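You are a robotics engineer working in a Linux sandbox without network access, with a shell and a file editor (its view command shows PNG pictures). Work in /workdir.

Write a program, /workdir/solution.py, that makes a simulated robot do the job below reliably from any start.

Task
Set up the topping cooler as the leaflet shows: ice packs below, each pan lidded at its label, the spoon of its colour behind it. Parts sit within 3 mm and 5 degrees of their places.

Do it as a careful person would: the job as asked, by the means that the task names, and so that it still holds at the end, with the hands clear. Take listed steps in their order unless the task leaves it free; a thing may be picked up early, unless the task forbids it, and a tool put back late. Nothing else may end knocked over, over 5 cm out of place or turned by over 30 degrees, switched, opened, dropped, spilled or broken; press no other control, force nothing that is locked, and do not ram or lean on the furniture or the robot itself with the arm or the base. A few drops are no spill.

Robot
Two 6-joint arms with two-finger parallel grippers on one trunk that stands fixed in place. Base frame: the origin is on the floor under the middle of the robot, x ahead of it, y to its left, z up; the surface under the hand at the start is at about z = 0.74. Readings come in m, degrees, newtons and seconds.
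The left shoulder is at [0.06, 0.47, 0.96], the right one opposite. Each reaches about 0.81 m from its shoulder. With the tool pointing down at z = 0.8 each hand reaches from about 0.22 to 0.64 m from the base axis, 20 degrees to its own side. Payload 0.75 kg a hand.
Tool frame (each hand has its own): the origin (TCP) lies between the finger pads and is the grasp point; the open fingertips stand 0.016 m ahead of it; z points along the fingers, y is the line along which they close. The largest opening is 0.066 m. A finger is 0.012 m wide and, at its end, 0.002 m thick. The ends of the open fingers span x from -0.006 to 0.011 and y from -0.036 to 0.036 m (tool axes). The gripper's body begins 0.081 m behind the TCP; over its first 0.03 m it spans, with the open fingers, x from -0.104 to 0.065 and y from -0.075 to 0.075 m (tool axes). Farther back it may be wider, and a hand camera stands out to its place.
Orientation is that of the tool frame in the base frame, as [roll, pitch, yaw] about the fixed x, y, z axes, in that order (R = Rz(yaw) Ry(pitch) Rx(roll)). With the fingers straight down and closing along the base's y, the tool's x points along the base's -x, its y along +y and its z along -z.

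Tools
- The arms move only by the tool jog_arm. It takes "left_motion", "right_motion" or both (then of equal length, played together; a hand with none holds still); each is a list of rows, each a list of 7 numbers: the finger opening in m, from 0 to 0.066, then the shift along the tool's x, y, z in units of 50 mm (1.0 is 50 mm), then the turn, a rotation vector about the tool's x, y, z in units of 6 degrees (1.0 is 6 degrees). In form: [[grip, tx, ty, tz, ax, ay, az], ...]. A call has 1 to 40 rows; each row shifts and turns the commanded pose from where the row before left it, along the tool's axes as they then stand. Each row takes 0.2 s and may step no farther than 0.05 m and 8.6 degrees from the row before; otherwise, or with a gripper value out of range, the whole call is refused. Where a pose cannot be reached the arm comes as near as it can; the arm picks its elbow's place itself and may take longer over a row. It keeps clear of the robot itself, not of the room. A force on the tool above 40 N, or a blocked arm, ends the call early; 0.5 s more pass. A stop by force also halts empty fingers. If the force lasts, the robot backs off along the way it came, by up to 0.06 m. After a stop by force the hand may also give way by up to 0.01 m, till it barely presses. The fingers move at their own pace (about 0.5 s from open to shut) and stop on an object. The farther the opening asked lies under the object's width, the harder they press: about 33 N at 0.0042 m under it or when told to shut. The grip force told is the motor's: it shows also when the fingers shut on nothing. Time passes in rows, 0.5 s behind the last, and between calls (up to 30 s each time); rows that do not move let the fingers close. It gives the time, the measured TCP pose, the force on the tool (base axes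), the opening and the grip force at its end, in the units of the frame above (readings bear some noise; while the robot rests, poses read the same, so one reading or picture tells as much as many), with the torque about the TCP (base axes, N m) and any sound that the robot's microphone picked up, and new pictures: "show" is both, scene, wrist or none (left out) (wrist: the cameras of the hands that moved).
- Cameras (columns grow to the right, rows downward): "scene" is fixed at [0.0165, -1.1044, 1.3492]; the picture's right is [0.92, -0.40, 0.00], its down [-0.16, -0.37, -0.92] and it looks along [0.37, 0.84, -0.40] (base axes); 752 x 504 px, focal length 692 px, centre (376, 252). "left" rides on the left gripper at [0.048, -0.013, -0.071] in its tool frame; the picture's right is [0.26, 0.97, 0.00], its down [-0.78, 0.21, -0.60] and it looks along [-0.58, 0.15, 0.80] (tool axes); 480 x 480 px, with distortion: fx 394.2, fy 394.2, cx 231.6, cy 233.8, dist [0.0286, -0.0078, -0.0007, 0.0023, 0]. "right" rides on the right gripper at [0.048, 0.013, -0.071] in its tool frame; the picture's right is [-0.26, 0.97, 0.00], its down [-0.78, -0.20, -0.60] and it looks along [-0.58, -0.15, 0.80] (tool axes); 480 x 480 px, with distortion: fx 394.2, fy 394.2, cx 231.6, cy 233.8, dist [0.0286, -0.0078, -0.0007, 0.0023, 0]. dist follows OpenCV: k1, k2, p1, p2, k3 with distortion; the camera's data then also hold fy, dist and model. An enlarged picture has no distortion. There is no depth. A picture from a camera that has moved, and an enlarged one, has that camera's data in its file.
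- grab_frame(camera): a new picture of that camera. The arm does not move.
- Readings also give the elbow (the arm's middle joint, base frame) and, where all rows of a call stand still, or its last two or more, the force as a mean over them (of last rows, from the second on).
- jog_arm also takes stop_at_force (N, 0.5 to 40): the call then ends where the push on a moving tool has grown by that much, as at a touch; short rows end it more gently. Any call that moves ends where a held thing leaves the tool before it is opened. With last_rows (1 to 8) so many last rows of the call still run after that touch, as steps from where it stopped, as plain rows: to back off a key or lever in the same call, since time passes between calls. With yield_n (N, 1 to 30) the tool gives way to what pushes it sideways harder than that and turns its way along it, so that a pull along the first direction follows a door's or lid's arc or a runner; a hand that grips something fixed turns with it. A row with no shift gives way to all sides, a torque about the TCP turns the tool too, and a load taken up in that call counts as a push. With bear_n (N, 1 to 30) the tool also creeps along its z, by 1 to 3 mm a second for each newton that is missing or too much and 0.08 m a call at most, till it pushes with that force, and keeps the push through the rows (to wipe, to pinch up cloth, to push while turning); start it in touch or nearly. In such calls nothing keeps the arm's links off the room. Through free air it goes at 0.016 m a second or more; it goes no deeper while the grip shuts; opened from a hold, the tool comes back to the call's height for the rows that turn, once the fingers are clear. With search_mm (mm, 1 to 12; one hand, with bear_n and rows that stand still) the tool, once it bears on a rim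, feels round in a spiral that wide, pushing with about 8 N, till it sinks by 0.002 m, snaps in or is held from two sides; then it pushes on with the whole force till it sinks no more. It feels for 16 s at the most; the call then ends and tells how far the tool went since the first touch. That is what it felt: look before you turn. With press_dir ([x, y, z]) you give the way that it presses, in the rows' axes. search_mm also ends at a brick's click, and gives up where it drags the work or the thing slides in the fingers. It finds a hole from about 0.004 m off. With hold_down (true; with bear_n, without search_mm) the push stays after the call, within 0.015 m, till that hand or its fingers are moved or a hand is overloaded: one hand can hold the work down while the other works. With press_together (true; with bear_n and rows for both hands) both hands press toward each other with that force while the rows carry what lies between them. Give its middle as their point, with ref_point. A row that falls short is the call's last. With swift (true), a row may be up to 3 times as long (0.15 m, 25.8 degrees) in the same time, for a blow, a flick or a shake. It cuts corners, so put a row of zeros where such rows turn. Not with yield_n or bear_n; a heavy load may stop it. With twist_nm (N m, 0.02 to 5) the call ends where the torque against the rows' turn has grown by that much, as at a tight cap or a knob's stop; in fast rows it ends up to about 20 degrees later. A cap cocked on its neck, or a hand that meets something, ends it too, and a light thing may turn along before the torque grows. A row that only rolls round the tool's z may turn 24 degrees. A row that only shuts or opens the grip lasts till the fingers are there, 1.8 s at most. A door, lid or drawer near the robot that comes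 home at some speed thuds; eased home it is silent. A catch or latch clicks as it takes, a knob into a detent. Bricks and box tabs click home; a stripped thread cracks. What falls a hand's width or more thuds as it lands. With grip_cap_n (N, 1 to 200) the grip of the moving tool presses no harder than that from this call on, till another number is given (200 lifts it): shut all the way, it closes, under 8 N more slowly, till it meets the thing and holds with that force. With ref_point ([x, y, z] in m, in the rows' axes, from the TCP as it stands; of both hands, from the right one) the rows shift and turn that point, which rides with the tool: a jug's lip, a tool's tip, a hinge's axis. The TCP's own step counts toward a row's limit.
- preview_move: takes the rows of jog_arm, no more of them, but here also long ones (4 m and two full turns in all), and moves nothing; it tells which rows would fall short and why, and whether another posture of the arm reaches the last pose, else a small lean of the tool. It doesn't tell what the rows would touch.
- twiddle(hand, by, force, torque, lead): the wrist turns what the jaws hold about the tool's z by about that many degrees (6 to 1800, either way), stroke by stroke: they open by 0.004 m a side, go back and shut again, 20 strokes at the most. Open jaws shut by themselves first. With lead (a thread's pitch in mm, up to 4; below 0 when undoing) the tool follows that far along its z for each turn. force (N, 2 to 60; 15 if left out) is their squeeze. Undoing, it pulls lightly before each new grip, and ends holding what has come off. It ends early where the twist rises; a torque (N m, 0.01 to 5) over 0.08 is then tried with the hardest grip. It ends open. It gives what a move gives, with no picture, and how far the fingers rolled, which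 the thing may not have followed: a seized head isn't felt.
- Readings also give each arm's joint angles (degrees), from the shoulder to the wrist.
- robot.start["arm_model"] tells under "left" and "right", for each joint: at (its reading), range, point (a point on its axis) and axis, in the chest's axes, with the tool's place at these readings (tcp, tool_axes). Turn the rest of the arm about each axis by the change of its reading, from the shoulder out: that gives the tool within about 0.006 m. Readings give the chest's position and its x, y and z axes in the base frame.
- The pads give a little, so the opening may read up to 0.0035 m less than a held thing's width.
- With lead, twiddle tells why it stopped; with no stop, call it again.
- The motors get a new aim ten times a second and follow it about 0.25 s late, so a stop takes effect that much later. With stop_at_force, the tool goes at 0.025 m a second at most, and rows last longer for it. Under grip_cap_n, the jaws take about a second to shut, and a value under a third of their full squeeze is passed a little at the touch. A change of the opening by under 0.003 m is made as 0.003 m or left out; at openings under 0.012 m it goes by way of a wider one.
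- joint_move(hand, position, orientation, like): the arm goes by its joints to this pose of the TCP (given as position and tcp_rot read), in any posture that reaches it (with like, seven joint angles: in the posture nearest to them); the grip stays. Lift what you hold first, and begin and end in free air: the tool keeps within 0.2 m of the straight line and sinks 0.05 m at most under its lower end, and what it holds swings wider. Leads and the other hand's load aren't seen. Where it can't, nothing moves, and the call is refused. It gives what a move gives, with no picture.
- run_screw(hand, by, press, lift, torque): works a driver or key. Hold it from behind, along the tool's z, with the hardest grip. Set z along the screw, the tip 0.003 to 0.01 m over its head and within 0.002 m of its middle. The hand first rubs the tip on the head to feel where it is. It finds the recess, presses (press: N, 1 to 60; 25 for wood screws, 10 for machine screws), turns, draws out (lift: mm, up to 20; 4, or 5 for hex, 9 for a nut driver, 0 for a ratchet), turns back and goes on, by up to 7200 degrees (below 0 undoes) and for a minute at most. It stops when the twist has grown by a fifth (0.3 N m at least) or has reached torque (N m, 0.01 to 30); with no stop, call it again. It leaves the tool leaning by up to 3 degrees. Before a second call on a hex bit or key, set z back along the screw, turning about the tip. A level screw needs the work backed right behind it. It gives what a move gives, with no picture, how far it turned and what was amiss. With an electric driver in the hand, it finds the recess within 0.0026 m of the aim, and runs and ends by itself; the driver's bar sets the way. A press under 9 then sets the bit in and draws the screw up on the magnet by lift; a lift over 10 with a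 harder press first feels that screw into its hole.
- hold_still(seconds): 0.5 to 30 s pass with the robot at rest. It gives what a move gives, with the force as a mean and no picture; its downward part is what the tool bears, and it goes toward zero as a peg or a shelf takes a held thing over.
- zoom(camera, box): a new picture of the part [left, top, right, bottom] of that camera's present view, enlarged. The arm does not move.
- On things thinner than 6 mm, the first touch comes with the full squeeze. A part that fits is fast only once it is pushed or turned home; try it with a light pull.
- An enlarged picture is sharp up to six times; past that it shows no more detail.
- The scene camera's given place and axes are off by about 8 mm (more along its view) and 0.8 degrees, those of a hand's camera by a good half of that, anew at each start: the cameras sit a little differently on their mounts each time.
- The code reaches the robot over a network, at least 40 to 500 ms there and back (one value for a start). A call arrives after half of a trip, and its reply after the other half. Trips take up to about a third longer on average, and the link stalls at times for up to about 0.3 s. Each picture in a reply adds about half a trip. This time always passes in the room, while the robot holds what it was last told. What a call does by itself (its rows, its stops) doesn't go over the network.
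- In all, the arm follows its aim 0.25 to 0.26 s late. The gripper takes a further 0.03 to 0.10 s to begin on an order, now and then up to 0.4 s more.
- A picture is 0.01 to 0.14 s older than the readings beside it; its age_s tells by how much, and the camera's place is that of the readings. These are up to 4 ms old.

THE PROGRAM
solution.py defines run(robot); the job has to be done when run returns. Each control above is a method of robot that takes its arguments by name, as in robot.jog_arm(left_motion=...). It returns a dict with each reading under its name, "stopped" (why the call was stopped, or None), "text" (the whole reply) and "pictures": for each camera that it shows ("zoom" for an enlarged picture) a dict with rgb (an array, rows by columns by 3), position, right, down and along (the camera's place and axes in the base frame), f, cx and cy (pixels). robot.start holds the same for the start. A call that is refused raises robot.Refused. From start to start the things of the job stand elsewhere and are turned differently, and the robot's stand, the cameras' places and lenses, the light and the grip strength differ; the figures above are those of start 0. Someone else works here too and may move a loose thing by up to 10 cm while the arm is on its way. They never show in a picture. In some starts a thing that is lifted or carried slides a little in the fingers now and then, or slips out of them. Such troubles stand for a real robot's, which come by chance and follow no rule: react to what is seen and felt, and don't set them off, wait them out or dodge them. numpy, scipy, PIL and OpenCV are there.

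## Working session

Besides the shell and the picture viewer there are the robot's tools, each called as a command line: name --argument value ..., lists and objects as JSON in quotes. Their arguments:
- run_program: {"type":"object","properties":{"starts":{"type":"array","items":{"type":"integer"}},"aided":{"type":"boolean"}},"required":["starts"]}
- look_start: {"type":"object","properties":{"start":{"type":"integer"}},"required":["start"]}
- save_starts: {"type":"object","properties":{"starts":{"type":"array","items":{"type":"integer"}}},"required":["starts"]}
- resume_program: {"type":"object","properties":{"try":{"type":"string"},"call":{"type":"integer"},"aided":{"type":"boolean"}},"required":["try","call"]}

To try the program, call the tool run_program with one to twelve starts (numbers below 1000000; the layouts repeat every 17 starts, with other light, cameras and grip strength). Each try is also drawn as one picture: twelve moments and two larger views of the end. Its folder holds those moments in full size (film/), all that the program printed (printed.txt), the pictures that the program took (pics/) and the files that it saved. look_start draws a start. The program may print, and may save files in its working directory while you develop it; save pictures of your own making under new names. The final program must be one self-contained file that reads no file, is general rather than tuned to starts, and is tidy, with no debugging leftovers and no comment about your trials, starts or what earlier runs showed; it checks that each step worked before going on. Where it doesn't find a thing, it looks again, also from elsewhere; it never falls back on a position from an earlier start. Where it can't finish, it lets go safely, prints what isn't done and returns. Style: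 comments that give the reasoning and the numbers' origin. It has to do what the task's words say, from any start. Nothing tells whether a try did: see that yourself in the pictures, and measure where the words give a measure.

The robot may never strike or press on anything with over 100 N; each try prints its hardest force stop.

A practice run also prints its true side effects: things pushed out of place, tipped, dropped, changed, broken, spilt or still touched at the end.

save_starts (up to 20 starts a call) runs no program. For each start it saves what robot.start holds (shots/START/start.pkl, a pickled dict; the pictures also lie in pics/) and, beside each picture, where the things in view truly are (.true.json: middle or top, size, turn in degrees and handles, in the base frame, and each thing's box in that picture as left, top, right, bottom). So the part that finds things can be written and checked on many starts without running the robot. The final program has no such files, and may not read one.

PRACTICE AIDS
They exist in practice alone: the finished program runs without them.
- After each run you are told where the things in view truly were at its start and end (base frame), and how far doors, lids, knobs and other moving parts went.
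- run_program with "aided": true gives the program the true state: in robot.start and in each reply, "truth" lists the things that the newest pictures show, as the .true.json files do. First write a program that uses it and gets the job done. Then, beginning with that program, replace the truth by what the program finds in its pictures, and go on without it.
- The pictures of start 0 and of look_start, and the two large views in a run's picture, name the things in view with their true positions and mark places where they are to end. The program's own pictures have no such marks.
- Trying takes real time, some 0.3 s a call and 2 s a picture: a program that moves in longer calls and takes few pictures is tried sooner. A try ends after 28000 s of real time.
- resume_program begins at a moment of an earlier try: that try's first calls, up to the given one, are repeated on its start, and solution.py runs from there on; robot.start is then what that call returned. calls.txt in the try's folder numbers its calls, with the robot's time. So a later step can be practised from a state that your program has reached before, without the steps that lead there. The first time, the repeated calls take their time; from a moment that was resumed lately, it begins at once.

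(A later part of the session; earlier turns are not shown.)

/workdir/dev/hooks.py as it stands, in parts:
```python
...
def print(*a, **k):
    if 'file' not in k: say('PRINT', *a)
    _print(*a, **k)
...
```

run_program --starts '[100,101,102,103,104,105,106,107,108,109,110,111]'

```text
start 100: the program ran to its end; ended at 1350 s after 739 calls; force stops 0; side effects: none; picture: runs/036_start100/film.png
truly, at the start (base frame, m): ice pack middle [0.374, 0.29, 0.75], turned -120.0 degrees; ice pack middle [0.485, 0.332, 0.75], turned -107.0 degrees; pan frame middle [0.774, 0.5, 0.746], turned -54.0 degrees; strawberry pan middle [0.352, -0.266, 0.77], turned 105.0 degrees; topping lid middle [0.649, -0.082, 0.753], turned -67.0 degrees; red topping spoon middle [0.484, 0.484, 0.81], turned -77.0 degrees; blueberry pan middle [0.436, -0.07, 0.77], turned -103.0 degrees; topping lid middle [0.664, -0.179, 0.753], turned -90.0 degrees; blue topping spoon middle [0.528, 0.494, 0.81], turned -77.0 degrees; chocolate chip pan middle [0.494, -0.201, 0.77], turned -81.0 degrees; topping lid middle [0.638, -0.307, 0.753], turned 156.0 degrees; brown topping spoon middle [0.441, 0.473, 0.81], turned -77.0 degrees; topping cooler middle [0.544, 0.12, 0.776], turned -90.0 degrees
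truly, at the end (base frame, m): pan frame middle [0.53, 0.12, 0.804], turned -90.0 degrees; strawberry pan middle [0.53, 0.198, 0.806], turned 90.0 degrees; topping lid middle [0.529, 0.12, 0.843], turned 90.0 degrees; red topping spoon middle [0.622, 0.199, 0.821], turned -90.0 degrees; blueberry pan middle [0.53, 0.12, 0.806], turned -90.0 degrees; topping lid middle [0.529, 0.199, 0.843], turned 90.0 degrees; blue topping spoon middle [0.622, 0.12, 0.821], turned -90.0 degrees; chocolate chip pan middle [0.529, 0.041, 0.806], turned 90.0 degrees; topping lid middle [0.529, 0.041, 0.843], turned 90.0 degrees; brown topping spoon middle [0.621, 0.041, 0.821], turned -91.0 degrees; spoon drying stand middle [0.48, 0.483, 0.765], turned -77.0 degrees

start 101: the program ran to its end; ended at 128 s after 60 calls; force stops 0; side effects: none; picture: runs/036_start101/film.png
truly, at the start (base frame, m): ice pack middle [0.346, 0.156, 0.75], turned -109.0 degrees; ice pack middle [0.496, 0.196, 0.75], turned -65.0 degrees; pan frame middle [0.756, 0.268, 0.746], turned 155.0 degrees; strawberry pan middle [0.392, -0.456, 0.77], turned 145.0 degrees; topping lid middle [0.633, -0.221, 0.753], turned -76.0 degrees; red topping spoon middle [0.466, 0.349, 0.81], turned -96.0 degrees; blueberry pan middle [0.442, -0.225, 0.77], turned -103.0 degrees; topping lid middle [0.64, -0.327, 0.753], turned -90.0 degrees; blue topping spoon middle [0.51, 0.345, 0.81], turned -96.0 degrees; chocolate chip pan middle [0.471, -0.33, 0.77], turned -84.0 degrees; topping lid middle [0.538, -0.484, 0.753], turned -70.0 degrees; brown topping spoon middle [0.421, 0.354, 0.81], turned -96.0 degrees; topping cooler middle [0.544, -0.03, 0.776], turned -90.0 degrees
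truly, at the end (base frame, m): ice pack middle [0.346, 0.156, 0.75], turned -109.0 degrees; ice pack middle [0.496, 0.196, 0.75], turned -65.0 degrees; pan frame middle [0.756, 0.268, 0.746], turned 155.0 degrees; strawberry pan middle [0.392, -0.456, 0.77], turned 145.0 degrees; red topping spoon middle [0.466, 0.349, 0.81], turned -96.0 degrees; blueberry pan middle [0.442, -0.225, 0.77], turned -103.0 degrees; topping lid middle [0.64, -0.327, 0.753], turned -90.0 degrees; blue topping spoon middle [0.51, 0.345, 0.81], turned -96.0 degrees; chocolate chip pan middle [0.471, -0.33, 0.77], turned -84.0 degrees; topping lid middle [0.538, -0.484, 0.753], turned -70.0 degrees; brown topping spoon middle [0.421, 0.354, 0.81], turned -96.0 degrees; spoon drying stand middle [0.461, 0.35, 0.765], turned -96.0 degrees
Giving up: the arms cannot be calibrated on the cooler
Not done: nothing has been put into the cooler

start 102: the program ran to its end; ended at 1312 s after 783 calls; force stops 0; side effects: none; picture: runs/036_start102/film.png
truly, at the start (base frame, m): ice pack middle [0.413, 0.289, 0.75], turned -115.0 degrees; ice pack middle [0.524, 0.303, 0.75], turned -101.0 degrees; pan frame middle [0.727, 0.374, 0.746], turned -99.0 degrees; strawberry pan middle [0.412, -0.36, 0.77], turned -116.0 degrees; topping lid middle [0.616, -0.142, 0.753], turned -77.0 degrees; red topping spoon middle [0.543, 0.416, 0.81], turned -86.0 degrees; blueberry pan middle [0.478, -0.114, 0.77], turned -81.0 degrees; topping lid middle [0.631, -0.239, 0.753], turned -89.0 degrees; blue topping spoon middle [0.588, 0.419, 0.81], turned -86.0 degrees; chocolate chip pan middle [0.408, -0.22, 0.77], turned -97.0 degrees; topping lid middle [0.576, -0.335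, 0.753], turned -87.0 degrees; brown topping spoon middle [0.498, 0.413, 0.81], turned -86.0 degrees; spoon drying stand middle [0.539, 0.416, 0.765], turned -86.0 degrees
truly, at the end (base frame, m): pan frame middle [0.516, 0.091, 0.804], turned -111.0 degrees; strawberry pan middle [0.544, 0.165, 0.806], turned -111.0 degrees; topping lid middle [0.516, 0.091, 0.843], turned -111.0 degrees; red topping spoon middle [0.63, 0.132, 0.821], turned -111.0 degrees; blueberry pan middle [0.515, 0.092, 0.806], turned -111.0 degrees; topping lid middle [0.544, 0.164, 0.843], turned 69.0 degrees; blue topping spoon middle [0.602, 0.058, 0.821], turned -111.0 degrees; chocolate chip pan middle [0.488, 0.017, 0.806], turned 69.0 degrees; topping lid middle [0.489, 0.017, 0.843], turned -111.0 degrees; brown topping spoon middle [0.575, -0.014, 0.821], turned -111.0 degrees; spoon drying stand middle [0.538, 0.416, 0.765], turned -86.0 degrees
the ice pack is not where it was; trying again

start 103: the program ran to its end; ended at 1584 s after 913 calls; force stops 0; side effects: none; picture: runs/036_start103/film.png
truly, at the start (base frame, m): ice pack middle [0.362, 0.096, 0.75], turned 37.0 degrees; ice pack middle [0.483, 0.197, 0.75], turned -103.0 degrees; pan frame middle [0.763, 0.309, 0.746], turned 44.0 degrees; strawberry pan middle [0.473, -0.423, 0.77], turned -73.0 degrees; topping lid middle [0.633, -0.228, 0.753], turned -88.0 degrees; red topping spoon middle [0.458, 0.324, 0.81], turned -104.0 degrees; blueberry pan middle [0.5, -0.212, 0.77], turned -92.0 degrees; topping lid middle [0.641, -0.336, 0.753], turned -92.0 degrees; blue topping spoon middle [0.501, 0.313, 0.81], turned -104.0 degrees; chocolate chip pan middle [0.477, -0.319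, 0.77], turned -89.0 degrees; topping lid middle [0.751, -0.422, 0.753], turned -89.0 degrees; brown topping spoon middle [0.414, 0.335, 0.81], turned -104.0 degrees; topping cooler middle [0.544, -0.03, 0.776], turned -90.0 degrees; spoon drying stand middle [0.453, 0.325, 0.765], turned -104.0 degrees
truly, at the end (base frame, m): pan frame middle [0.53, -0.031, 0.804], turned -90.0 degrees; strawberry pan middle [0.53, 0.049, 0.806], turned 90.0 degrees; topping lid middle [0.529, -0.11, 0.843], turned -90.0 degrees; red topping spoon middle [0.622, 0.05, 0.821], turned -90.0 degrees; blueberry pan middle [0.529, -0.031, 0.806], turned -90.0 degrees; topping lid middle [0.53, -0.031, 0.843], turned -90.0 degrees; blue topping spoon middle [0.622, -0.03, 0.821], turned -88.0 degrees; chocolate chip pan middle [0.529, -0.11, 0.806], turned -90.0 degrees; topping lid middle [0.53, 0.049, 0.843], turned -90.0 degrees; brown topping spoon middle [0.622, -0.109, 0.821], turned -90.0 degrees; spoon drying stand middle [0.452, 0.326, 0.765], turned -104.0 degrees
the blue spoon does not show in the fingers; trying again
the blue spoon does not show in the fingers; trying again

start 104: the program ran to its end; ended at 1233 s after 677 calls; force stops 0; side effects: none; picture: runs/036_start104/film.png
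truly, at the start (base frame, m): ice pack middle [0.425, 0.281, 0.75], turned -107.0 degrees; ice pack middle [0.537, 0.322, 0.75], turned -119.0 degrees; pan frame middle [0.772, 0.393, 0.746], turned -6.0 degrees; strawberry pan middle [0.51, -0.355, 0.77], turned -89.0 degrees; topping lid middle [0.582, -0.131, 0.753], turned -116.0 degrees; red topping spoon middle [0.413, 0.44, 0.81], turned -86.0 degrees; blueberry pan middle [0.379, -0.051, 0.77], turned -88.0 degrees; topping lid middle [0.716, -0.238, 0.753], turned -88.0 degrees; blue topping spoon middle [0.458, 0.443, 0.81], turned -86.0 degrees; chocolate chip pan middle [0.406, -0.177, 0.77], turned -117.0 degrees; topping lid middle [0.652, -0.35, 0.753], turned -118.0 degrees; brown topping spoon middle [0.368, 0.436, 0.81], turned -86.0 degrees; topping cooler middle [0.544, 0.07, 0.776], turned -90.0 degrees; spoon drying stand middle [0.409, 0.439, 0.765], turned -86.0 degrees
truly, at the end (base frame, m): pan frame middle [0.519, 0.059, 0.804], turned -82.0 degrees; strawberry pan middle [0.507, 0.137, 0.806], turned -82.0 degrees; topping lid middle [0.53, -0.021, 0.843], turned -82.0 degrees; red topping spoon middle [0.599, 0.151, 0.821], turned -81.0 degrees; blueberry pan middle [0.519, 0.059, 0.806], turned -82.0 degrees; topping lid middle [0.507, 0.138, 0.843], turned 98.0 degrees; blue topping spoon middle [0.61, 0.072, 0.821], turned -82.0 degrees; chocolate chip pan middle [0.53, -0.02, 0.806], turned -82.0 degrees; topping lid middle [0.519, 0.059, 0.843], turned -82.0 degrees; brown topping spoon middle [0.622, -0.006, 0.821], turned -82.0 degrees; spoon drying stand middle [0.408, 0.44, 0.765], turned -86.0 degrees

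start 105: the program ran to its end; ended at 1517 s after 1031 calls; force stops 0; side effects: none; picture: runs/036_start105/film.png
truly, at the start (base frame, m): ice pack middle [0.485, 0.28, 0.75], turned -107.0 degrees; pan frame middle [0.778, 0.402, 0.746], turned 83.0 degrees; strawberry pan middle [0.487, -0.325, 0.77], turned -109.0 degrees; topping lid middle [0.665, -0.133, 0.753], turned -77.0 degrees; red topping spoon middle [0.509, 0.443, 0.81], turned -124.0 degrees; blueberry pan middle [0.528, -0.13, 0.77], turned -84.0 degrees; topping lid middle [0.69, -0.227, 0.753], turned -90.0 degrees; blue topping spoon middle [0.546, 0.418, 0.81], turned -124.0 degrees; chocolate chip pan middle [0.555, -0.227, 0.77], turned -96.0 degrees; topping lid middle [0.764, -0.345, 0.753], turned -95.0 degrees; brown topping spoon middle [0.472, 0.469, 0.81], turned -124.0 degrees; spoon drying stand middle [0.506, 0.446, 0.765], turned -124.0 degrees; topping cooler middle [0.594, 0.07, 0.776], turned -90.0 degrees
truly, at the end (base frame, m): pan frame middle [0.548, 0.085, 0.804], turned 71.0 degrees; strawberry pan middle [0.574, 0.161, 0.806], turned -109.0 degrees; topping lid middle [0.522, 0.01, 0.843], turned -109.0 degrees; red topping spoon middle [0.66, 0.131, 0.821], turned -109.0 degrees; blueberry pan middle [0.548, 0.086, 0.806], turned 71.0 degrees; topping lid middle [0.548, 0.086, 0.843], turned 70.0 degrees; blue topping spoon middle [0.635, 0.057, 0.821], turned -109.0 degrees; chocolate chip pan middle [0.522, 0.009, 0.806], turned 71.0 degrees; topping lid middle [0.574, 0.162, 0.843], turned 71.0 degrees; brown topping spoon middle [0.608, -0.02, 0.821], turned -109.0 degrees; spoon drying stand middle [0.501, 0.445, 0.765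], turned -123.0 degrees

start 106: the program ran to its end; ended at 1597 s after 925 calls; force stops 0; side effects: none; picture: runs/036_start106/film.png
truly, at the start (base frame, m): ice pack middle [0.35, 0.244, 0.75], turned -14.0 degrees; ice pack middle [0.54, 0.345, 0.75], turned -68.0 degrees; pan frame middle [0.717, 0.484, 0.746], turned 98.0 degrees; strawberry pan middle [0.471, -0.262, 0.77], turned -87.0 degrees; topping lid middle [0.64, -0.085, 0.753], turned -90.0 degrees; red topping spoon middle [0.429, 0.478, 0.81], turned -103.0 degrees; blueberry pan middle [0.376, -0.073, 0.77], turned -112.0 degrees; topping lid middle [0.64, -0.176, 0.753], turned -87.0 degrees; blue topping spoon middle [0.473, 0.467, 0.81], turned -103.0 degrees; chocolate chip pan middle [0.512, -0.144, 0.77], turned -92.0 degrees; topping lid middle [0.7, -0.295, 0.753], turned -56.0 degrees; brown topping spoon middle [0.385, 0.488, 0.81], turned -103.0 degrees; topping cooler middle [0.544, 0.12, 0.776], turned -90.0 degrees; spoon drying stand middle [0.425, 0.479, 0.765], turned -103.0 degrees
truly, at the end (base frame, m): pan frame middle [0.53, 0.119, 0.804], turned 90.0 degrees; strawberry pan middle [0.53, 0.199, 0.806], turned -90.0 degrees; topping lid middle [0.53, 0.121, 0.843], turned 90.0 degrees; red topping spoon middle [0.622, 0.199, 0.821], turned -90.0 degrees; blueberry pan middle [0.53, 0.12, 0.806], turned -90.0 degrees; topping lid middle [0.53, 0.04, 0.843], turned -90.0 degrees; blue topping spoon middle [0.622, 0.12, 0.821], turned -90.0 degrees; chocolate chip pan middle [0.53, 0.04, 0.806], turned -90.0 degrees; topping lid middle [0.529, 0.199, 0.843], turned 90.0 degrees; brown topping spoon middle [0.622, 0.041, 0.821],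 turned -90.0 degrees; spoon drying stand middle [0.423, 0.478, 0.765], turned -103.0 degrees
the brown pan has slipped out of the fingers; trying again
the red pan has slipped out of the fingers; trying again
something is in the way of the left hand; trying again

start 107: the program ran to its end; ended at 1335 s after 858 calls; force stops 0; side effects: none; picture: runs/036_start107/film.png
truly, at the start (base frame, m): ice pack middle [0.416, 0.336, 0.75], turned -91.0 degrees; ice pack middle [0.527, 0.368, 0.75], turned -67.0 degrees; pan frame middle [0.749, 0.438, 0.746], turned 160.0 degrees; strawberry pan middle [0.5, -0.309, 0.77], turned -94.0 degrees; topping lid middle [0.604, -0.085, 0.753], turned -92.0 degrees; red topping spoon middle [0.419, 0.508, 0.81], turned -95.0 degrees; blueberry pan middle [0.452, -0.067, 0.77], turned -99.0 degrees; topping lid middle [0.642, -0.17, 0.753], turned -96.0 degrees; blue topping spoon middle [0.464, 0.504, 0.81], turned -95.0 degrees; chocolate chip pan middle [0.482, -0.186, 0.77], turned -73.0 degrees; topping lid middle [0.719, -0.289, 0.753], turned -72.0 degrees; brown topping spoon middle [0.374, 0.512, 0.81], turned -95.0 degrees; topping cooler middle [0.544, 0.12, 0.776], turned -90.0 degrees
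truly, at the end (base frame, m): pan frame middle [0.513, 0.13, 0.804], turned -98.0 degrees; strawberry pan middle [0.523, 0.21, 0.806], turned -98.0 degrees; topping lid middle [0.502, 0.051, 0.843], turned -99.0 degrees; red topping spoon middle [0.617, 0.195, 0.821], turned -98.0 degrees; blueberry pan middle [0.513, 0.13, 0.806], turned -98.0 degrees; topping lid middle [0.514, 0.129, 0.843], turned -98.0 degrees; blue topping spoon middle [0.605, 0.118, 0.821], turned -98.0 degrees; chocolate chip pan middle [0.502, 0.052, 0.806], turned 81.0 degrees; topping lid middle [0.524, 0.21, 0.843], turned 81.0 degrees; brown topping spoon middle [0.593, 0.038, 0.821], turned -99.0 degrees; spoon drying stand middle [0.413, 0.506, 0.765], turned -94.0 degrees

start 108: the program ran to its end; ended at 1909 s after 1070 calls; force stops 0; side effects: none; picture: runs/036_start108/film.png
truly, at the start (base frame, m): ice pack middle [0.477, 0.283, 0.75], turned -92.0 degrees; ice pack middle [0.552, 0.251, 0.75], turned -90.0 degrees; pan frame middle [0.767, 0.318, 0.746], turned -166.0 degrees; strawberry pan middle [0.434, -0.382, 0.77], turned -67.0 degrees; topping lid middle [0.586, -0.181, 0.753], turned -104.0 degrees; red topping spoon middle [0.495, 0.428, 0.81], turned -92.0 degrees; blueberry pan middle [0.395, -0.176, 0.77], turned -88.0 degrees; topping lid middle [0.623, -0.293, 0.753], turned -87.0 degrees; blue topping spoon middle [0.54, 0.426, 0.81], turned -92.0 degrees; chocolate chip pan middle [0.426, -0.268, 0.77], turned -79.0 degrees; topping lid middle [0.7, -0.4, 0.753], turned -95.0 degrees; brown topping spoon middle [0.45, 0.429, 0.81], turned -92.0 degrees; topping cooler middle [0.544, 0.02, 0.776], turned -90.0 degrees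; spoon drying stand middle [0.491, 0.428, 0.765], turned -92.0 degrees
truly, at the end (base frame, m): pan frame middle [0.509, 0.038, 0.804], turned -90.0 degrees; strawberry pan middle [0.51, 0.118, 0.806], turned -90.0 degrees; topping lid middle [0.508, -0.041, 0.843], turned -90.0 degrees; red topping spoon middle [0.602, 0.118, 0.821], turned -90.0 degrees; blueberry pan middle [0.508, 0.038, 0.806], turned 90.0 degrees; topping lid middle [0.509, 0.039, 0.843], turned -90.0 degrees; blue topping spoon middle [0.602, 0.038, 0.821], turned -90.0 degrees; chocolate chip pan middle [0.507, -0.04, 0.806], turned -90.0 degrees; topping lid middle [0.51, 0.119, 0.843], turned -90.0 degrees; brown topping spoon middle [0.601, -0.042, 0.821], turned -90.0 degrees; spoon drying stand middle [0.489, 0.428, 0.765], turned -92.0 degrees

start 109: the program ran to its end; ended at 1673 s after 1148 calls; force stops 0; side effects: none; picture: runs/036_start109/film.png
truly, at the start (base frame, m): ice pack middle [0.52, 0.226, 0.75], turned 73.0 degrees; ice pack middle [0.608, 0.205, 0.75], turned -90.0 degrees; pan frame middle [0.745, 0.352, 0.746], turned -75.0 degrees; strawberry pan middle [0.412, -0.347, 0.77], turned -117.0 degrees; topping lid middle [0.622, -0.215, 0.753], turned -93.0 degrees; red topping spoon middle [0.557, 0.372, 0.81], turned -79.0 degrees; blueberry pan middle [0.478, -0.223, 0.77], turned -80.0 degrees; topping lid middle [0.692, -0.344, 0.753], turned -89.0 degrees; blue topping spoon middle [0.601, 0.38, 0.81], turned -79.0 degrees; chocolate chip pan middle [0.552, -0.368, 0.77], turned -84.0 degrees; topping lid middle [0.577, -0.474, 0.753], turned -73.0 degrees; brown topping spoon middle [0.512, 0.364, 0.81], turned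 -79.0 degrees; topping cooler middle [0.594, -0.03, 0.776], turned -90.0 degrees
truly, at the end (base frame, m): pan frame middle [0.539, -0.029, 0.804], turned -72.0 degrees; strawberry pan middle [0.515, 0.045, 0.806], turned -72.0 degrees; topping lid middle [0.54, -0.029, 0.843], turned 108.0 degrees; red topping spoon middle [0.603, 0.075, 0.821], turned -72.0 degrees; blueberry pan middle [0.54, -0.029, 0.806], turned -72.0 degrees; topping lid middle [0.515, 0.045, 0.843], turned -72.0 degrees; blue topping spoon middle [0.627, 0.0, 0.821], turned -72.0 degrees; chocolate chip pan middle [0.564, -0.103, 0.806], turned -72.0 degrees; topping lid middle [0.564, -0.104, 0.843], turned -72.0 degrees; brown topping spoon middle [0.652, -0.075, 0.821], turned -72.0 degrees
the left arm is at the end of its reach; trying again

start 110: the program ran to its end; ended at 1762 s after 837 calls; force stops 0; side effects: none; picture: runs/036_start110/film.png
truly, at the start (base frame, m): ice pack middle [0.358, 0.291, 0.75], turned -68.0 degrees; ice pack middle [0.526, 0.28, 0.75], turned -75.0 degrees; pan frame middle [0.724, 0.402, 0.746], turned -3.0 degrees; strawberry pan middle [0.493, -0.377, 0.77], turned -30.0 degrees; topping lid middle [0.64, -0.133, 0.753], turned -86.0 degrees; red topping spoon middle [0.479, 0.442, 0.81], turned -76.0 degrees; blueberry pan middle [0.506, -0.137, 0.77], turned -71.0 degrees; topping lid middle [0.645, -0.222, 0.753], turned -89.0 degrees; blue topping spoon middle [0.523, 0.453, 0.81], turned -76.0 degrees; chocolate chip pan middle [0.473, -0.247, 0.77], turned -71.0 degrees; topping lid middle [0.634, -0.358, 0.753], turned -69.0 degrees; brown topping spoon middle [0.436, 0.431, 0.81], turned -76.0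 degrees; topping cooler middle [0.544, 0.07, 0.776], turned -90.0 degrees
truly, at the end (base frame, m): pan frame middle [0.513, 0.051, 0.804], turned -90.0 degrees; strawberry pan middle [0.512, 0.131, 0.806], turned -90.0 degrees; topping lid middle [0.512, 0.052, 0.843], turned -90.0 degrees; red topping spoon middle [0.604, 0.131, 0.821], turned -90.0 degrees; blueberry pan middle [0.512, 0.052, 0.806], turned 90.0 degrees; topping lid middle [0.511, 0.131, 0.843], turned -90.0 degrees; blue topping spoon middle [0.604, 0.052, 0.821], turned -90.0 degrees; chocolate chip pan middle [0.513, -0.027, 0.806], turned 90.0 degrees; topping lid middle [0.513, -0.028, 0.843], turned -90.0 degrees; brown topping spoon middle [0.603, -0.026, 0.821], turned -90.0 degrees; spoon drying stand middle [0.474, 0.441, 0.765], turned -76.0 degrees

start 111: the program ran to its end; ended at 1599 s after 856 calls; force stops 0; side effects: none; picture: runs/036_start111/film.png
truly, at the start (base frame, m): ice pack middle [0.389, 0.155, 0.75], turned -96.0 degrees; ice pack middle [0.561, 0.294, 0.75], turned -143.0 degrees; pan frame middle [0.753, 0.326, 0.746], turned -94.0 degrees; strawberry pan middle [0.461, -0.413, 0.77], turned -103.0 degrees; topping lid middle [0.617, -0.183, 0.753], turned 91.0 degrees; red topping spoon middle [0.484, 0.405, 0.81], turned -83.0 degrees; blueberry pan middle [0.475, -0.185, 0.77], turned -67.0 degrees; topping lid middle [0.654, -0.268, 0.753], turned -90.0 degrees; blue topping spoon middle [0.528, 0.41, 0.81], turned -83.0 degrees; chocolate chip pan middle [0.487, -0.299, 0.77], turned -98.0 degrees; topping lid middle [0.766, -0.365, 0.753], turned -77.0 degrees; brown topping spoon middle [0.439, 0.399, 0.81],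 turned -83.0 degrees; topping cooler middle [0.544, 0.02, 0.776], turned -90.0 degrees
truly, at the end (base frame, m): pan frame middle [0.53, 0.02, 0.804], turned -90.0 degrees; strawberry pan middle [0.53, 0.099, 0.806], turned -90.0 degrees; topping lid middle [0.529, -0.06, 0.843], turned 90.0 degrees; red topping spoon middle [0.622, 0.098, 0.821], turned -90.0 degrees; blueberry pan middle [0.53, 0.019, 0.806], turned 90.0 degrees; topping lid middle [0.531, 0.02, 0.843], turned -90.0 degrees; blue topping spoon middle [0.622, 0.021, 0.821], turned -92.0 degrees; chocolate chip pan middle [0.529, -0.06, 0.806], turned -90.0 degrees; topping lid middle [0.53, 0.099, 0.843], turned -90.0 degrees; brown topping spoon middle [0.622, -0.059, 0.821], turned -90.0 degrees; spoon drying stand middle [0.478, 0.405, 0.765], turned -82.0 degrees
```

View /workdir/runs/036_start101/film.png

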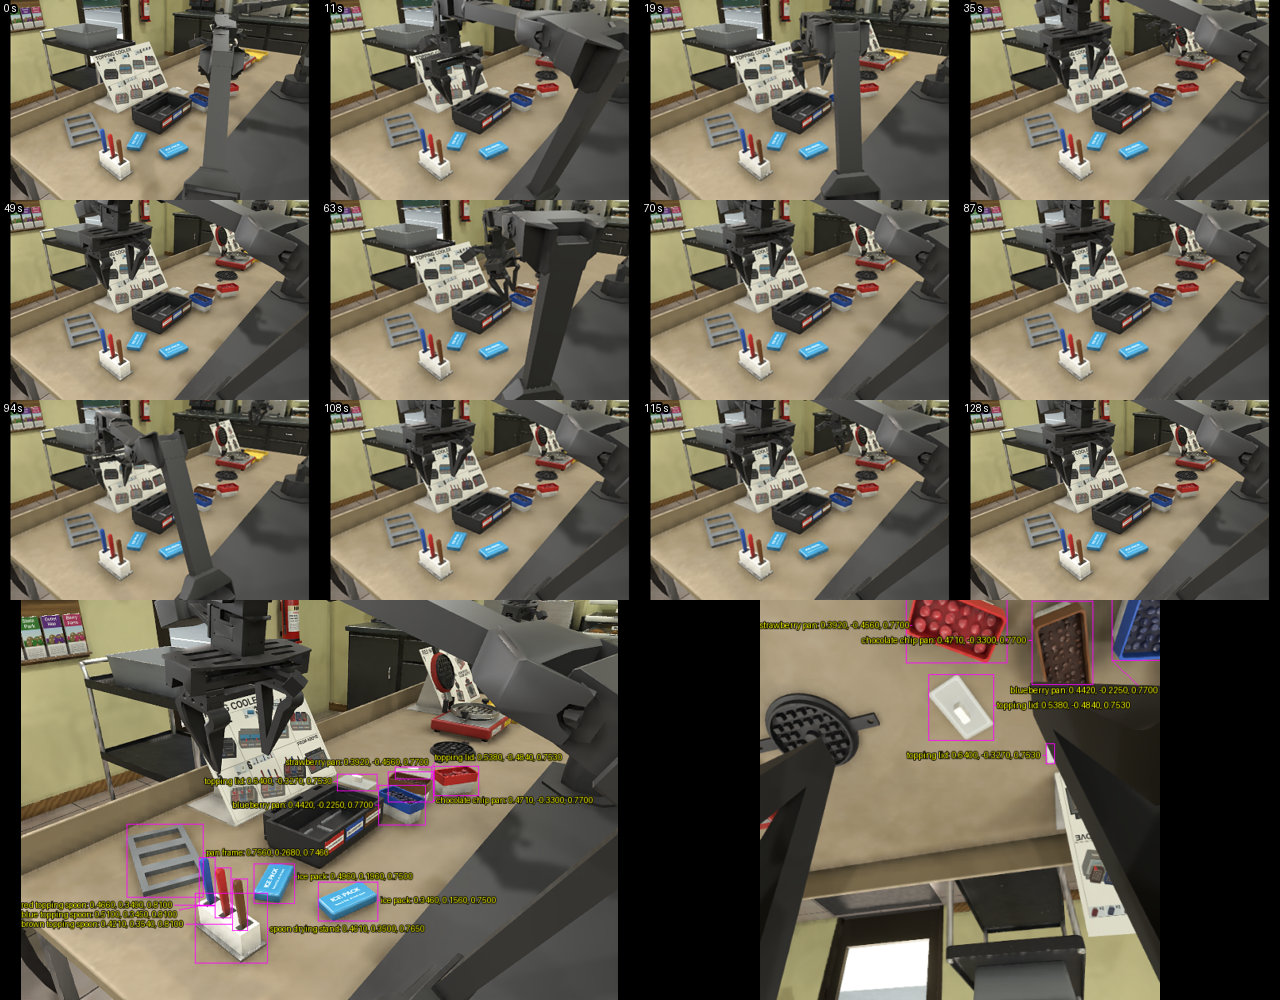

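```bash
cd /workdir; ls runs/036_start101 runs/036_start101/pics | head -70 | tr '\n' ' '; echo; cut -c1-110 runs/036_start101/calls.txt | head -24; cat src/p4_vision.py
```

```text
runs/036_start101: calls.txt film film.png pics printed.txt solution.py  runs/036_start101/pics: 000_left.json 000_left.png 000_right.json 000_right.png 000_scene.json 000_scene.png 001_scene.json 001_scene.png 006_left.json 006_left.png 008_left.json 008_left.png 011_left.json 011_left.png 013_left.json 013_left.png 018_right.json 018_right.png 021_right.json 021_right.png 023_right.json 023_right.png 026_right.json 026_right.png 028_scene.json 028_scene.png 030_left.json 030_left.png 033_left.json 033_left.png 035_left.json 035_left.png 038_left.json 038_left.png 042_right.json 042_right.png 044_right.json 044_right.png 047_right.json 047_right.png 049_right.json 049_right.png 052_scene.json 052_scene.png 054_left.json 054_left.png 057_left.json 057_left.png 059_left.json 059_left.png 062_left.json 062_left.png 066_right.json 066_right.png 069_right.json 069_right.png 071_right.json 071_right.png 074_right.json 074_right.png 
1 0.3 s grab_frame
2 3.8 s jog_arm
3 5.0 s joint_move
4 10.6 s jog_arm
5 11.0 s grab_frame
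6 14.8 s jog_arm
7 15.2 s grab_frame
8 19.2 s jog_arm
9 19.7 s grab_frame
10 22.7 s jog_arm
11 23.1 s grab_frame
12 27.6 s jog_arm
13 28.8 s joint_move
14 31.2 s jog_arm
15 31.9 s grab_frame
16 35.4 s jog_arm
17 35.9 s grab_frame
18 39.8 s jog_arm
19 40.3 s grab_frame
20 43.4 s jog_arm
21 43.9 s grab_frame
22 48.3 s jog_arm
23 48.8 s grab_frame
24 51.2 s jog_arm
# ---------------------------------------------------------------------------- pictures

Samples = namedtuple('Samples', 'edge point pixel normal tint')
Fit = namedtuple('Fit', 'pose information support count')


def camera_pose(picture):
    u, _, v = np.linalg.svd(np.c_[picture['right'], picture['down'], picture['along']])
    return pose(picture['position'], u @ v)


class View:
    """An undistorted picture, with the camera's name and both arms' readings at its time."""

    def __init__(self, picture, camera, readings):
        self.camera, self.readings = camera, readings
        self.depth = self.classes = None        # worked out when first needed
        rgb, self.f = picture['rgb'], picture['f']
        self.centre = np.array([picture['cx'], picture['cy']]) - 0.5    # given from the pixel's corner
        self.size = np.array(rgb.shape[1::-1])
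        if 'dist' in picture:
            ideal = np.array([[self.f, 0, self.centre[0]], [0, self.f, self.centre[1]], [0, 0, 1]])
            lens = ideal.copy()
            lens[1, 1] = picture.get('fy', self.f)
            maps = cv2.initUndistortRectifyMap(lens, np.array(picture['dist'], float), None, ideal,
                                               rgb.shape[1::-1], cv2.CV_32FC1)
            rgb = cv2.remap(rgb, *maps, cv2.INTER_CUBIC, borderMode=cv2.BORDER_REPLICATE)
        self.image = cv2.GaussianBlur(rgb.astype(np.float32), (0, 0), 0.7)
        # Most of any picture is plain surface, so the median slope is that of the grain.
        slope = np.linalg.norm(self.image[::3, 2:] - self.image[::3, :-2], axis=2) / 2
        self.grain = max(float(np.median(slope)), 0.6)

    def project(self, points):
        """Pixels of points that are given in the camera's axes."""
        return points[..., :2] / np.maximum(points[..., 2:], 1e-3) * self.f + self.centre

    def colours(self, pixels, image=None):
        pixels = pixels.astype(np.float32)
        return cv2.remap(self.image if image is None else image, pixels[..., 0], pixels[..., 1],
                         cv2.INTER_LINEAR, borderMode=cv2.BORDER_REPLICATE)

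    def inside(self, points, border=4):
        pixel = self.project(points)
        return (points[..., 2] > 0.02) & (pixel > border).all(-1) & (pixel < self.size - 1 - border).all(-1)


def edge_samples(shape, view, M, visible, spacing):
    """Points every few pixels along the edges that should show when the shape is at M in the camera."""
    eye = inv(M)[:3, 3]
    sight = unit(eye - (shape.a + shape.b) / 2)
    face, side = (sight * shape.face).sum(1), (sight * shape.side).sum(1)
    outline, crease = (face > 0) != (side > 0), (face > 0.1) & (side > 0.1)
    shows = np.select([shape.show == 'mark', shape.show == 'outline', shape.show == 'crease'],
                      [face > 0.15, outline, crease], outline | crease)
    length = np.linalg.norm(view.project(apply(M, shape.a)) - view.project(apply(M, shape.b)), axis=1)
    counts = np.where(shows, np.clip(length / spacing, 1, 80), 0).astype(int)
    edge = np.repeat(np.arange(len(counts)), counts)
    t = np.concatenate([(np.arange(n) + 0.5) / max(n, 1) for n in counts])
    run = (shape.b - shape.a)[edge]
    point = shape.a[edge] + run * t[:, None]
    # Outward, as the camera sees it: a rounded edge shows one radius that way from its axis.
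    outward = unit(np.cross(run, eye - point))
    flat = ((shape.show == 'mark') | ~outline)[:, None]
    outward *= np.sign((outward * np.where(flat, shape.side, shape.face + shape.side)[edge]).sum(1))[:, None]
    point = point + outward * shape.radius[edge, None]
    keep = view.inside(apply(M, point)) & ~behind_boxes(point, eye, shape.boxes, -shape.roundness)
    keep[keep] = visible(apply(M, point[keep]))
    edge, point, run, outward = edge[keep], point[keep], run[keep], outward[keep]
    pixel = view.project(apply(M, point))
    normal = unit(view.project(apply(M, point + unit(run) * MM)) - pixel)[:, ::-1] * (-1, 1)
    normal *= np.sign(((view.project(apply(M, point + outward * MM)) - pixel) * normal).sum(1))[:, None]
    return Samples(edge, point, pixel, normal, shape.tint[edge])


def edge_jacobian(view, M, samples):
    """How far each sample moves across its edge, in pixels, as the shape shifts and turns."""
    p, n = apply(M, samples.point), samples.normal
    g = (np.c_[n, -(n * p[:, :2]).sum(1) / p[:, 2]] * view.f / p[:, 2:]) @ M[:3, :3]
    return np.c_[g, np.cross(samples.point, g)]


def edge_peaks(view, samples, reach):
    """For each sample and each pixel within reach across its edge: how sure an edge is there
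    (0 to 1), and its exact offset."""
    steps = np.arange(-reach - 2, reach + 3)
    line = samples.pixel[:, None] + steps[:, None] * samples.normal[:, None]
    along = (samples.normal[:, ::-1] * (1, -1))[:, None]
    profile = sum(view.colours(line + k * along) for k in (-2, 0, 2)) / 3
    drop = (profile[:, :-2] - profile[:, 2:]) / 2
    slope = np.where(samples.tint.any(1)[:, None], np.maximum((drop * samples.tint[:, None]).sum(2), 0),
                     np.linalg.norm(drop, axis=2))
    before, here, after = slope[:, :-2], slope[:, 1:-1], slope[:, 2:]
    excess = np.maximum(here - 1.3 * view.grain, 0) * ((here >= before) & (here > after))
    exact = steps[2:-2] + np.clip((before - after) / 2 / np.minimum(before - 2 * here + after, -1e-6), -1, 1)
    return excess / (excess + 3 + 2 * view.grain), exact


def search_edges(shape, view, M, cov, visible):
    """The pose within the expected scatter at which most of the shape's edges meet edges.

    Parts have parallel edges a few mm apart, which trap a plain descent.  So a crowd of guesses
    climbs on the edge evidence, first smeared widely, then ever less.
    """
    samples = edge_samples(shape, view, M, visible, spacing=11)
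    if len(samples.edge) < 8:
        return M, 0
    J = edge_jacobian(view, M, samples)
    scatter = np.sqrt(np.einsum('ij,jk,ik->i', J, cov, J).mean())
    if scatter < 0.9:
        return M, 0
    reach = int(min(4 * scatter + 4, 130))
    evidence = edge_peaks(view, samples, reach)[0].astype(np.float32)
    weight = np.bincount(samples.edge)[samples.edge] ** -0.5       # short edges count too
    weight /= weight.sum()
    rng, precision = np.random.default_rng(0), np.linalg.inv(cov)
    crowd = rng.standard_normal((1200, 6)) @ np.linalg.cholesky(cov).T * rng.uniform(0.3, 1.5, (1200, 1))
    for smear in np.geomspace(max(scatter / 3, 1.3), 1.2, 4):
        field = evidence.copy()
        for k in range(1, min(int(2.5 * smear) + 1, reach)):
            faded = evidence * np.exp(-0.5 * (k / smear) ** 2)
            field[:, k:] = np.maximum(field[:, k:], faded[:, :-k])
            field[:, :-k] = np.maximum(field[:, :-k], faded[:, k:])
        field[:, [0, -1]] = 0

        def score(guesses):
            column = np.clip(guesses @ J.T + reach + 0.5, 0, 2 * reach).astype(int)
            unlikely = np.einsum('ij,jk,ik->i', guesses, precision, guesses)
            return field[np.arange(len(J)), column] @ weight - 0.002 * unlikely

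        stride = np.linalg.cholesky(np.linalg.inv(precision * 4 + (J.T * weight) @ J / smear ** 2))
        scores = score(crowd)
        for _ in range(6):
            trial = crowd + rng.standard_normal(crowd.shape) @ stride.T * rng.uniform(0.1, 0.9, (len(crowd), 1))
            trial_scores = score(trial)
            crowd = np.where((trial_scores > scores)[:, None], trial, crowd)
            scores = np.maximum(scores, trial_scores)
        best = np.argsort(-scores)[:len(crowd) // 3]
        crowd = np.tile(crowd[best], (2, 1))
    return M @ twist(crowd[0]), np.abs(J @ crowd[0]).max()


def fit_edges(shape, view, expected, cov, visible, spacing=7):
    """Fit a shape's pose in the camera to the picture; None if too little of it shows."""
    M, moved = search_edges(shape, view, expected, cov, visible)
    if moved > 15:      # the search is linear in the pose, so a long way needs a second go
        M = search_edges(shape, view, M, cov / 6, visible)[0]
    precision = np.linalg.inv(cov)
    for reach in (4, 3, 2):
        samples = edge_samples(shape, view, M, visible, spacing)
        if len(samples.edge) < 12:
            return None
        evidence, exact = edge_peaks(view, samples, reach)
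        pick = np.arange(len(evidence)), (evidence * np.exp(-(exact / reach) ** 2)).argmax(1)
        sure, offset = evidence[pick], exact[pick]
        # An edge is good to 0.3 pixel and its drawing to 0.15 mm, for all its samples alike: it
        # tells a place and a direction, however long it is.
        noise = np.hypot(0.3, 0.15 * MM * view.f / apply(M, samples.point)[:, 2])
        count = np.bincount(samples.edge)[samples.edge]
        J, start, d = edge_jacobian(view, M, samples), between(expected, M), np.zeros(6)
        for _ in range(4):
            miss = offset - J @ d
            weight = sure * 2 / np.maximum(count, 4) / (noise ** 2 + miss ** 2)
            information = (J.T * weight) @ J
            d = np.linalg.solve(information + precision, J.T @ (weight * offset) - precision @ start)
        M = M @ twist(d)
    support = np.average(sure * (np.abs(miss) < 0.6 + noise), weights=count ** -0.5)
    return Fit(M, information, float(support), len(miss))
```

```bash
cd /workdir; cat runs/036_start101/pics/006_left.json | cut -c1-900; python3 - <<'E'
import cv2,glob,numpy as np
fs=sorted(glob.glob('runs/036_start101/pics/0[0-2]*_[lr]*.png'))[2:10]
ims=[cv2.imread(f) for f in fs];print(fs)
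M=np.vstack([np.hstack(ims[:4]),np.hstack(ims[4:8])]);cv2.imwrite('dev/m101.png',cv2.resize(M,None,fx=0.8,fy=0.8,interpolation=cv2.INTER_AREA))
E
sed -n 1,110p src/p5_arm.py
```

```text
{"position": [0.2595, 0.3739, 1.1585], "right": [-0.1695, 0.9855, 0.0035], "down": [0.8583, 0.1459, 0.4919], "along": [0.4842, 0.0864, -0.8706], "f": 394.2, "cx": 231.6, "cy": 233.8, "fy": 394.2, "dist": [0.0286, -0.0078, -0.0007, 0.0023, 0], "model": "radial", "age_s": 0.034}
['runs/036_start101/pics/006_left.png', 'runs/036_start101/pics/008_left.png', 'runs/036_start101/pics/011_left.png', 'runs/036_start101/pics/013_left.png', 'runs/036_start101/pics/018_right.png', 'runs/036_start101/pics/021_right.png', 'runs/036_start101/pics/023_right.png', 'runs/036_start101/pics/026_right.png']
# ---------------------------------------------------------------------------- one arm

Reading = namedtuple('Reading', 'joints opening')


class Arm:
    """Kinematics, body and control of one arm.

    Joints: waist, shoulder, elbow, forearm roll, wrist pitch, wrist roll.  'Read' angles are what
    the motors tell; true angles add an offset that is fixed for a start and a small sway that
    changes as the arm moves.
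    """

    UPPER, FORE, HAND = np.array([0.05955, 0, 0.3]), 0.3, 0.2       # link lengths of the arm model
    # The joints' ranges less a reserve for their lag.  The elbow is straight at 11 degrees; under
    # 30 the height of the hand can no longer be controlled to a few mm.
    LOW = np.array([-170, -98, 30, -170, -100, -170]) * DEG
    HIGH = np.array([170, 68.5, 170, 170, 122, 170]) * DEG
    SPARE = np.array([3, 3, 14, 3, 3, 3]) * DEG     # by how much they may be passed on the way
    OFFSET = np.array([0.7, 0.8, 0.8, 3.5, 3.5, 4.0]) * DEG
    SWAY = np.array([0.06, 0.08, 0.1, 0.17, 0.17, 0.17]) * DEG
    FINE = np.array([0.03, 0.04, 0.06, 0.1, 0.1, 0.15]) * DEG       # worth 0.3 mm at the part

    def __init__(self, robot, belief, name):
        self.robot, self.belief, self.name = robot, belief, name
        self.side = 1 if name == 'left' else -1
        self.shoulder = np.array([0.06, 0.47 * self.side, 0.96])
        self.offset = belief.new(np.zeros(6), self.OFFSET)
        self.sway = belief.new(np.zeros(6), self.SWAY)
        self.joints, self.skins = None, {}
        self.sense, self.bias, self.fix = np.zeros((3, 6))
        self.note(robot.start)
        # The camera's given place on the hand, and its true one, which is off most along the view.
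        self.given_mount = inv(self.read_pose(robot.start)) @ camera_pose(robot.start['pictures'][name])
        self.mount = belief.new(self.given_mount, sigmas(np.array([3, 3, 6]), 0.45))
        self.command, self.synced = self.fk(self.joints), False
        self.order, self.load, self.grip = OPEN, None, None     # opening asked for, thing held, and how

    # ---- geometry

    def frames(self, q):
        """Poses of the upper arm, the forearm and the tool."""
        upper = pose(self.shoulder, rot_z(q[0]) @ rot_y(q[1]))
        fore = upper @ pose(self.UPPER, rot_y(q[2]))
        R = fore[:3, :3] @ rot_z(q[3]) @ rot_y(q[4]) @ rot_z(q[5])
        return upper, fore, pose(fore[:3, 3] + fore[:3, 2] * self.FORE + R[:, 2] * self.HAND, R)

    def fk(self, q):
        return self.frames(q)[2]

    def wrist(self, T):
        """The wrist's place, from the shoulder."""
        return T[:3, 3] - self.HAND * T[:3, 2] - self.shoulder

    def ik(self, T, bend):
        """Joint angles with the wrist bent down (1) or up (-1); None beyond the reach."""
        w, upper = self.wrist(T), np.linalg.norm(self.UPPER)
        d = np.linalg.norm(w)
        if not 0.05 < d < upper + self.FORE - 1e-4:
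            return None
        waist, rise = np.arctan2(w[1], w[0]), np.arcsin(w[2] / d)
        at_shoulder = np.arccos((upper ** 2 + d * d - self.FORE ** 2) / (2 * upper * d))
        at_wrist = np.arccos((self.FORE ** 2 + d * d - upper ** 2) / (2 * self.FORE * d))
        shoulder = np.arctan2(self.UPPER[2], self.UPPER[0]) - rise - at_shoulder
        forearm = np.pi / 2 - rise + at_wrist
        M = (rot_z(waist) @ rot_y(forearm)).T @ T[:3, :3]
        return np.array([waist, shoulder, forearm - shoulder, np.arctan2(bend * M[1, 2], bend * M[0, 2]),
                         bend * np.arccos(np.clip(M[2, 2], -1, 1)), np.arctan2(bend * M[2, 1], -bend * M[2, 0])])

    def allowed(self, q, excess=0.0):
        read = q - self.offset.value
        return bool((read > self.LOW - excess).all() and (read < self.HIGH + excess).all())

    def reach(self, T, bend):
        """Joint angles for working at T, or None.  A nearly straight wrist makes the rolls whirl."""
        q = self.ik(T, bend)
        return q if q is not None and self.allowed(q) and abs(q[4] - self.offset.value[4]) > 14 * DEG else None

    def finger_blocks(self, opening):
        blocks = [[[[finger_point(side, opening, depth, across, outer) for depth in span] for across in (-1, 1)]
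                   for outer in (False, True)] for side in (-1, 1) for span in ((0, 14), (14, 46), (46, 62))]
        return list(np.array(blocks) * MM)

    def hand_blocks(self, opening):
        """Fingers, their carriages, the rail and its plate, the camera, the motor, the bracket
        opposite the camera, and the wrist."""
        half, y = opening / MM / 2, -13 * self.side
        boxes = [((-24, half + 9, -76), (28, half + 24, -46)), ((-24, -half - 24, -76), (28, -half - 9, -46)),
                 ((-16, -76, -101), (24, 76, -76)), ((-30, -76, -102), (36, 76, -96)),
                 ((24, y - 13, -97), (67, y + 13, -69)), ((-30, -36, -150), (36, 36, -102)),
                 ((-108, -23, -145), (-30, 23, -99)), ((-30, -36, -225), (30, 36, -150))]
        return self.finger_blocks(opening) + [corners(*box) * MM for box in boxes]

    UPPER_BLOCK = corners((-40, -45, -30), (75, 45, 330)) * MM
    FORE_BLOCK = corners((-33, -38, -30), (33, 38, 310)) * MM
    FORE_SKIN = skin(FORE_BLOCK, 22 * MM)

    def blocks(self, q, opening):
        upper, fore, tool = self.frames(q)
        return ([apply(tool, b) for b in self.hand_blocks(opening)]
                + [apply(fore, self.FORE_BLOCK), apply(upper, self.UPPER_BLOCK)])

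    def body(self, q, opening):
        """Points on hand and forearm, and the margin that each needs: none at the fingertips,
        whose place is known best, and up to 5 mm farther back."""
        key = round(opening / MM)
        if key not in self.skins:
            spacing = [8] * 6 + [14] * 6 + [20] * 2
            points = np.concatenate([skin(b, s * MM) for b, s in zip(self.hand_blocks(key * MM), spacing)])
            margin = np.r_[np.clip((4 * MM - points[:, 2]) * 0.05, 0, 5 * MM), np.full(len(self.FORE_SKIN), 5 * MM)]
```

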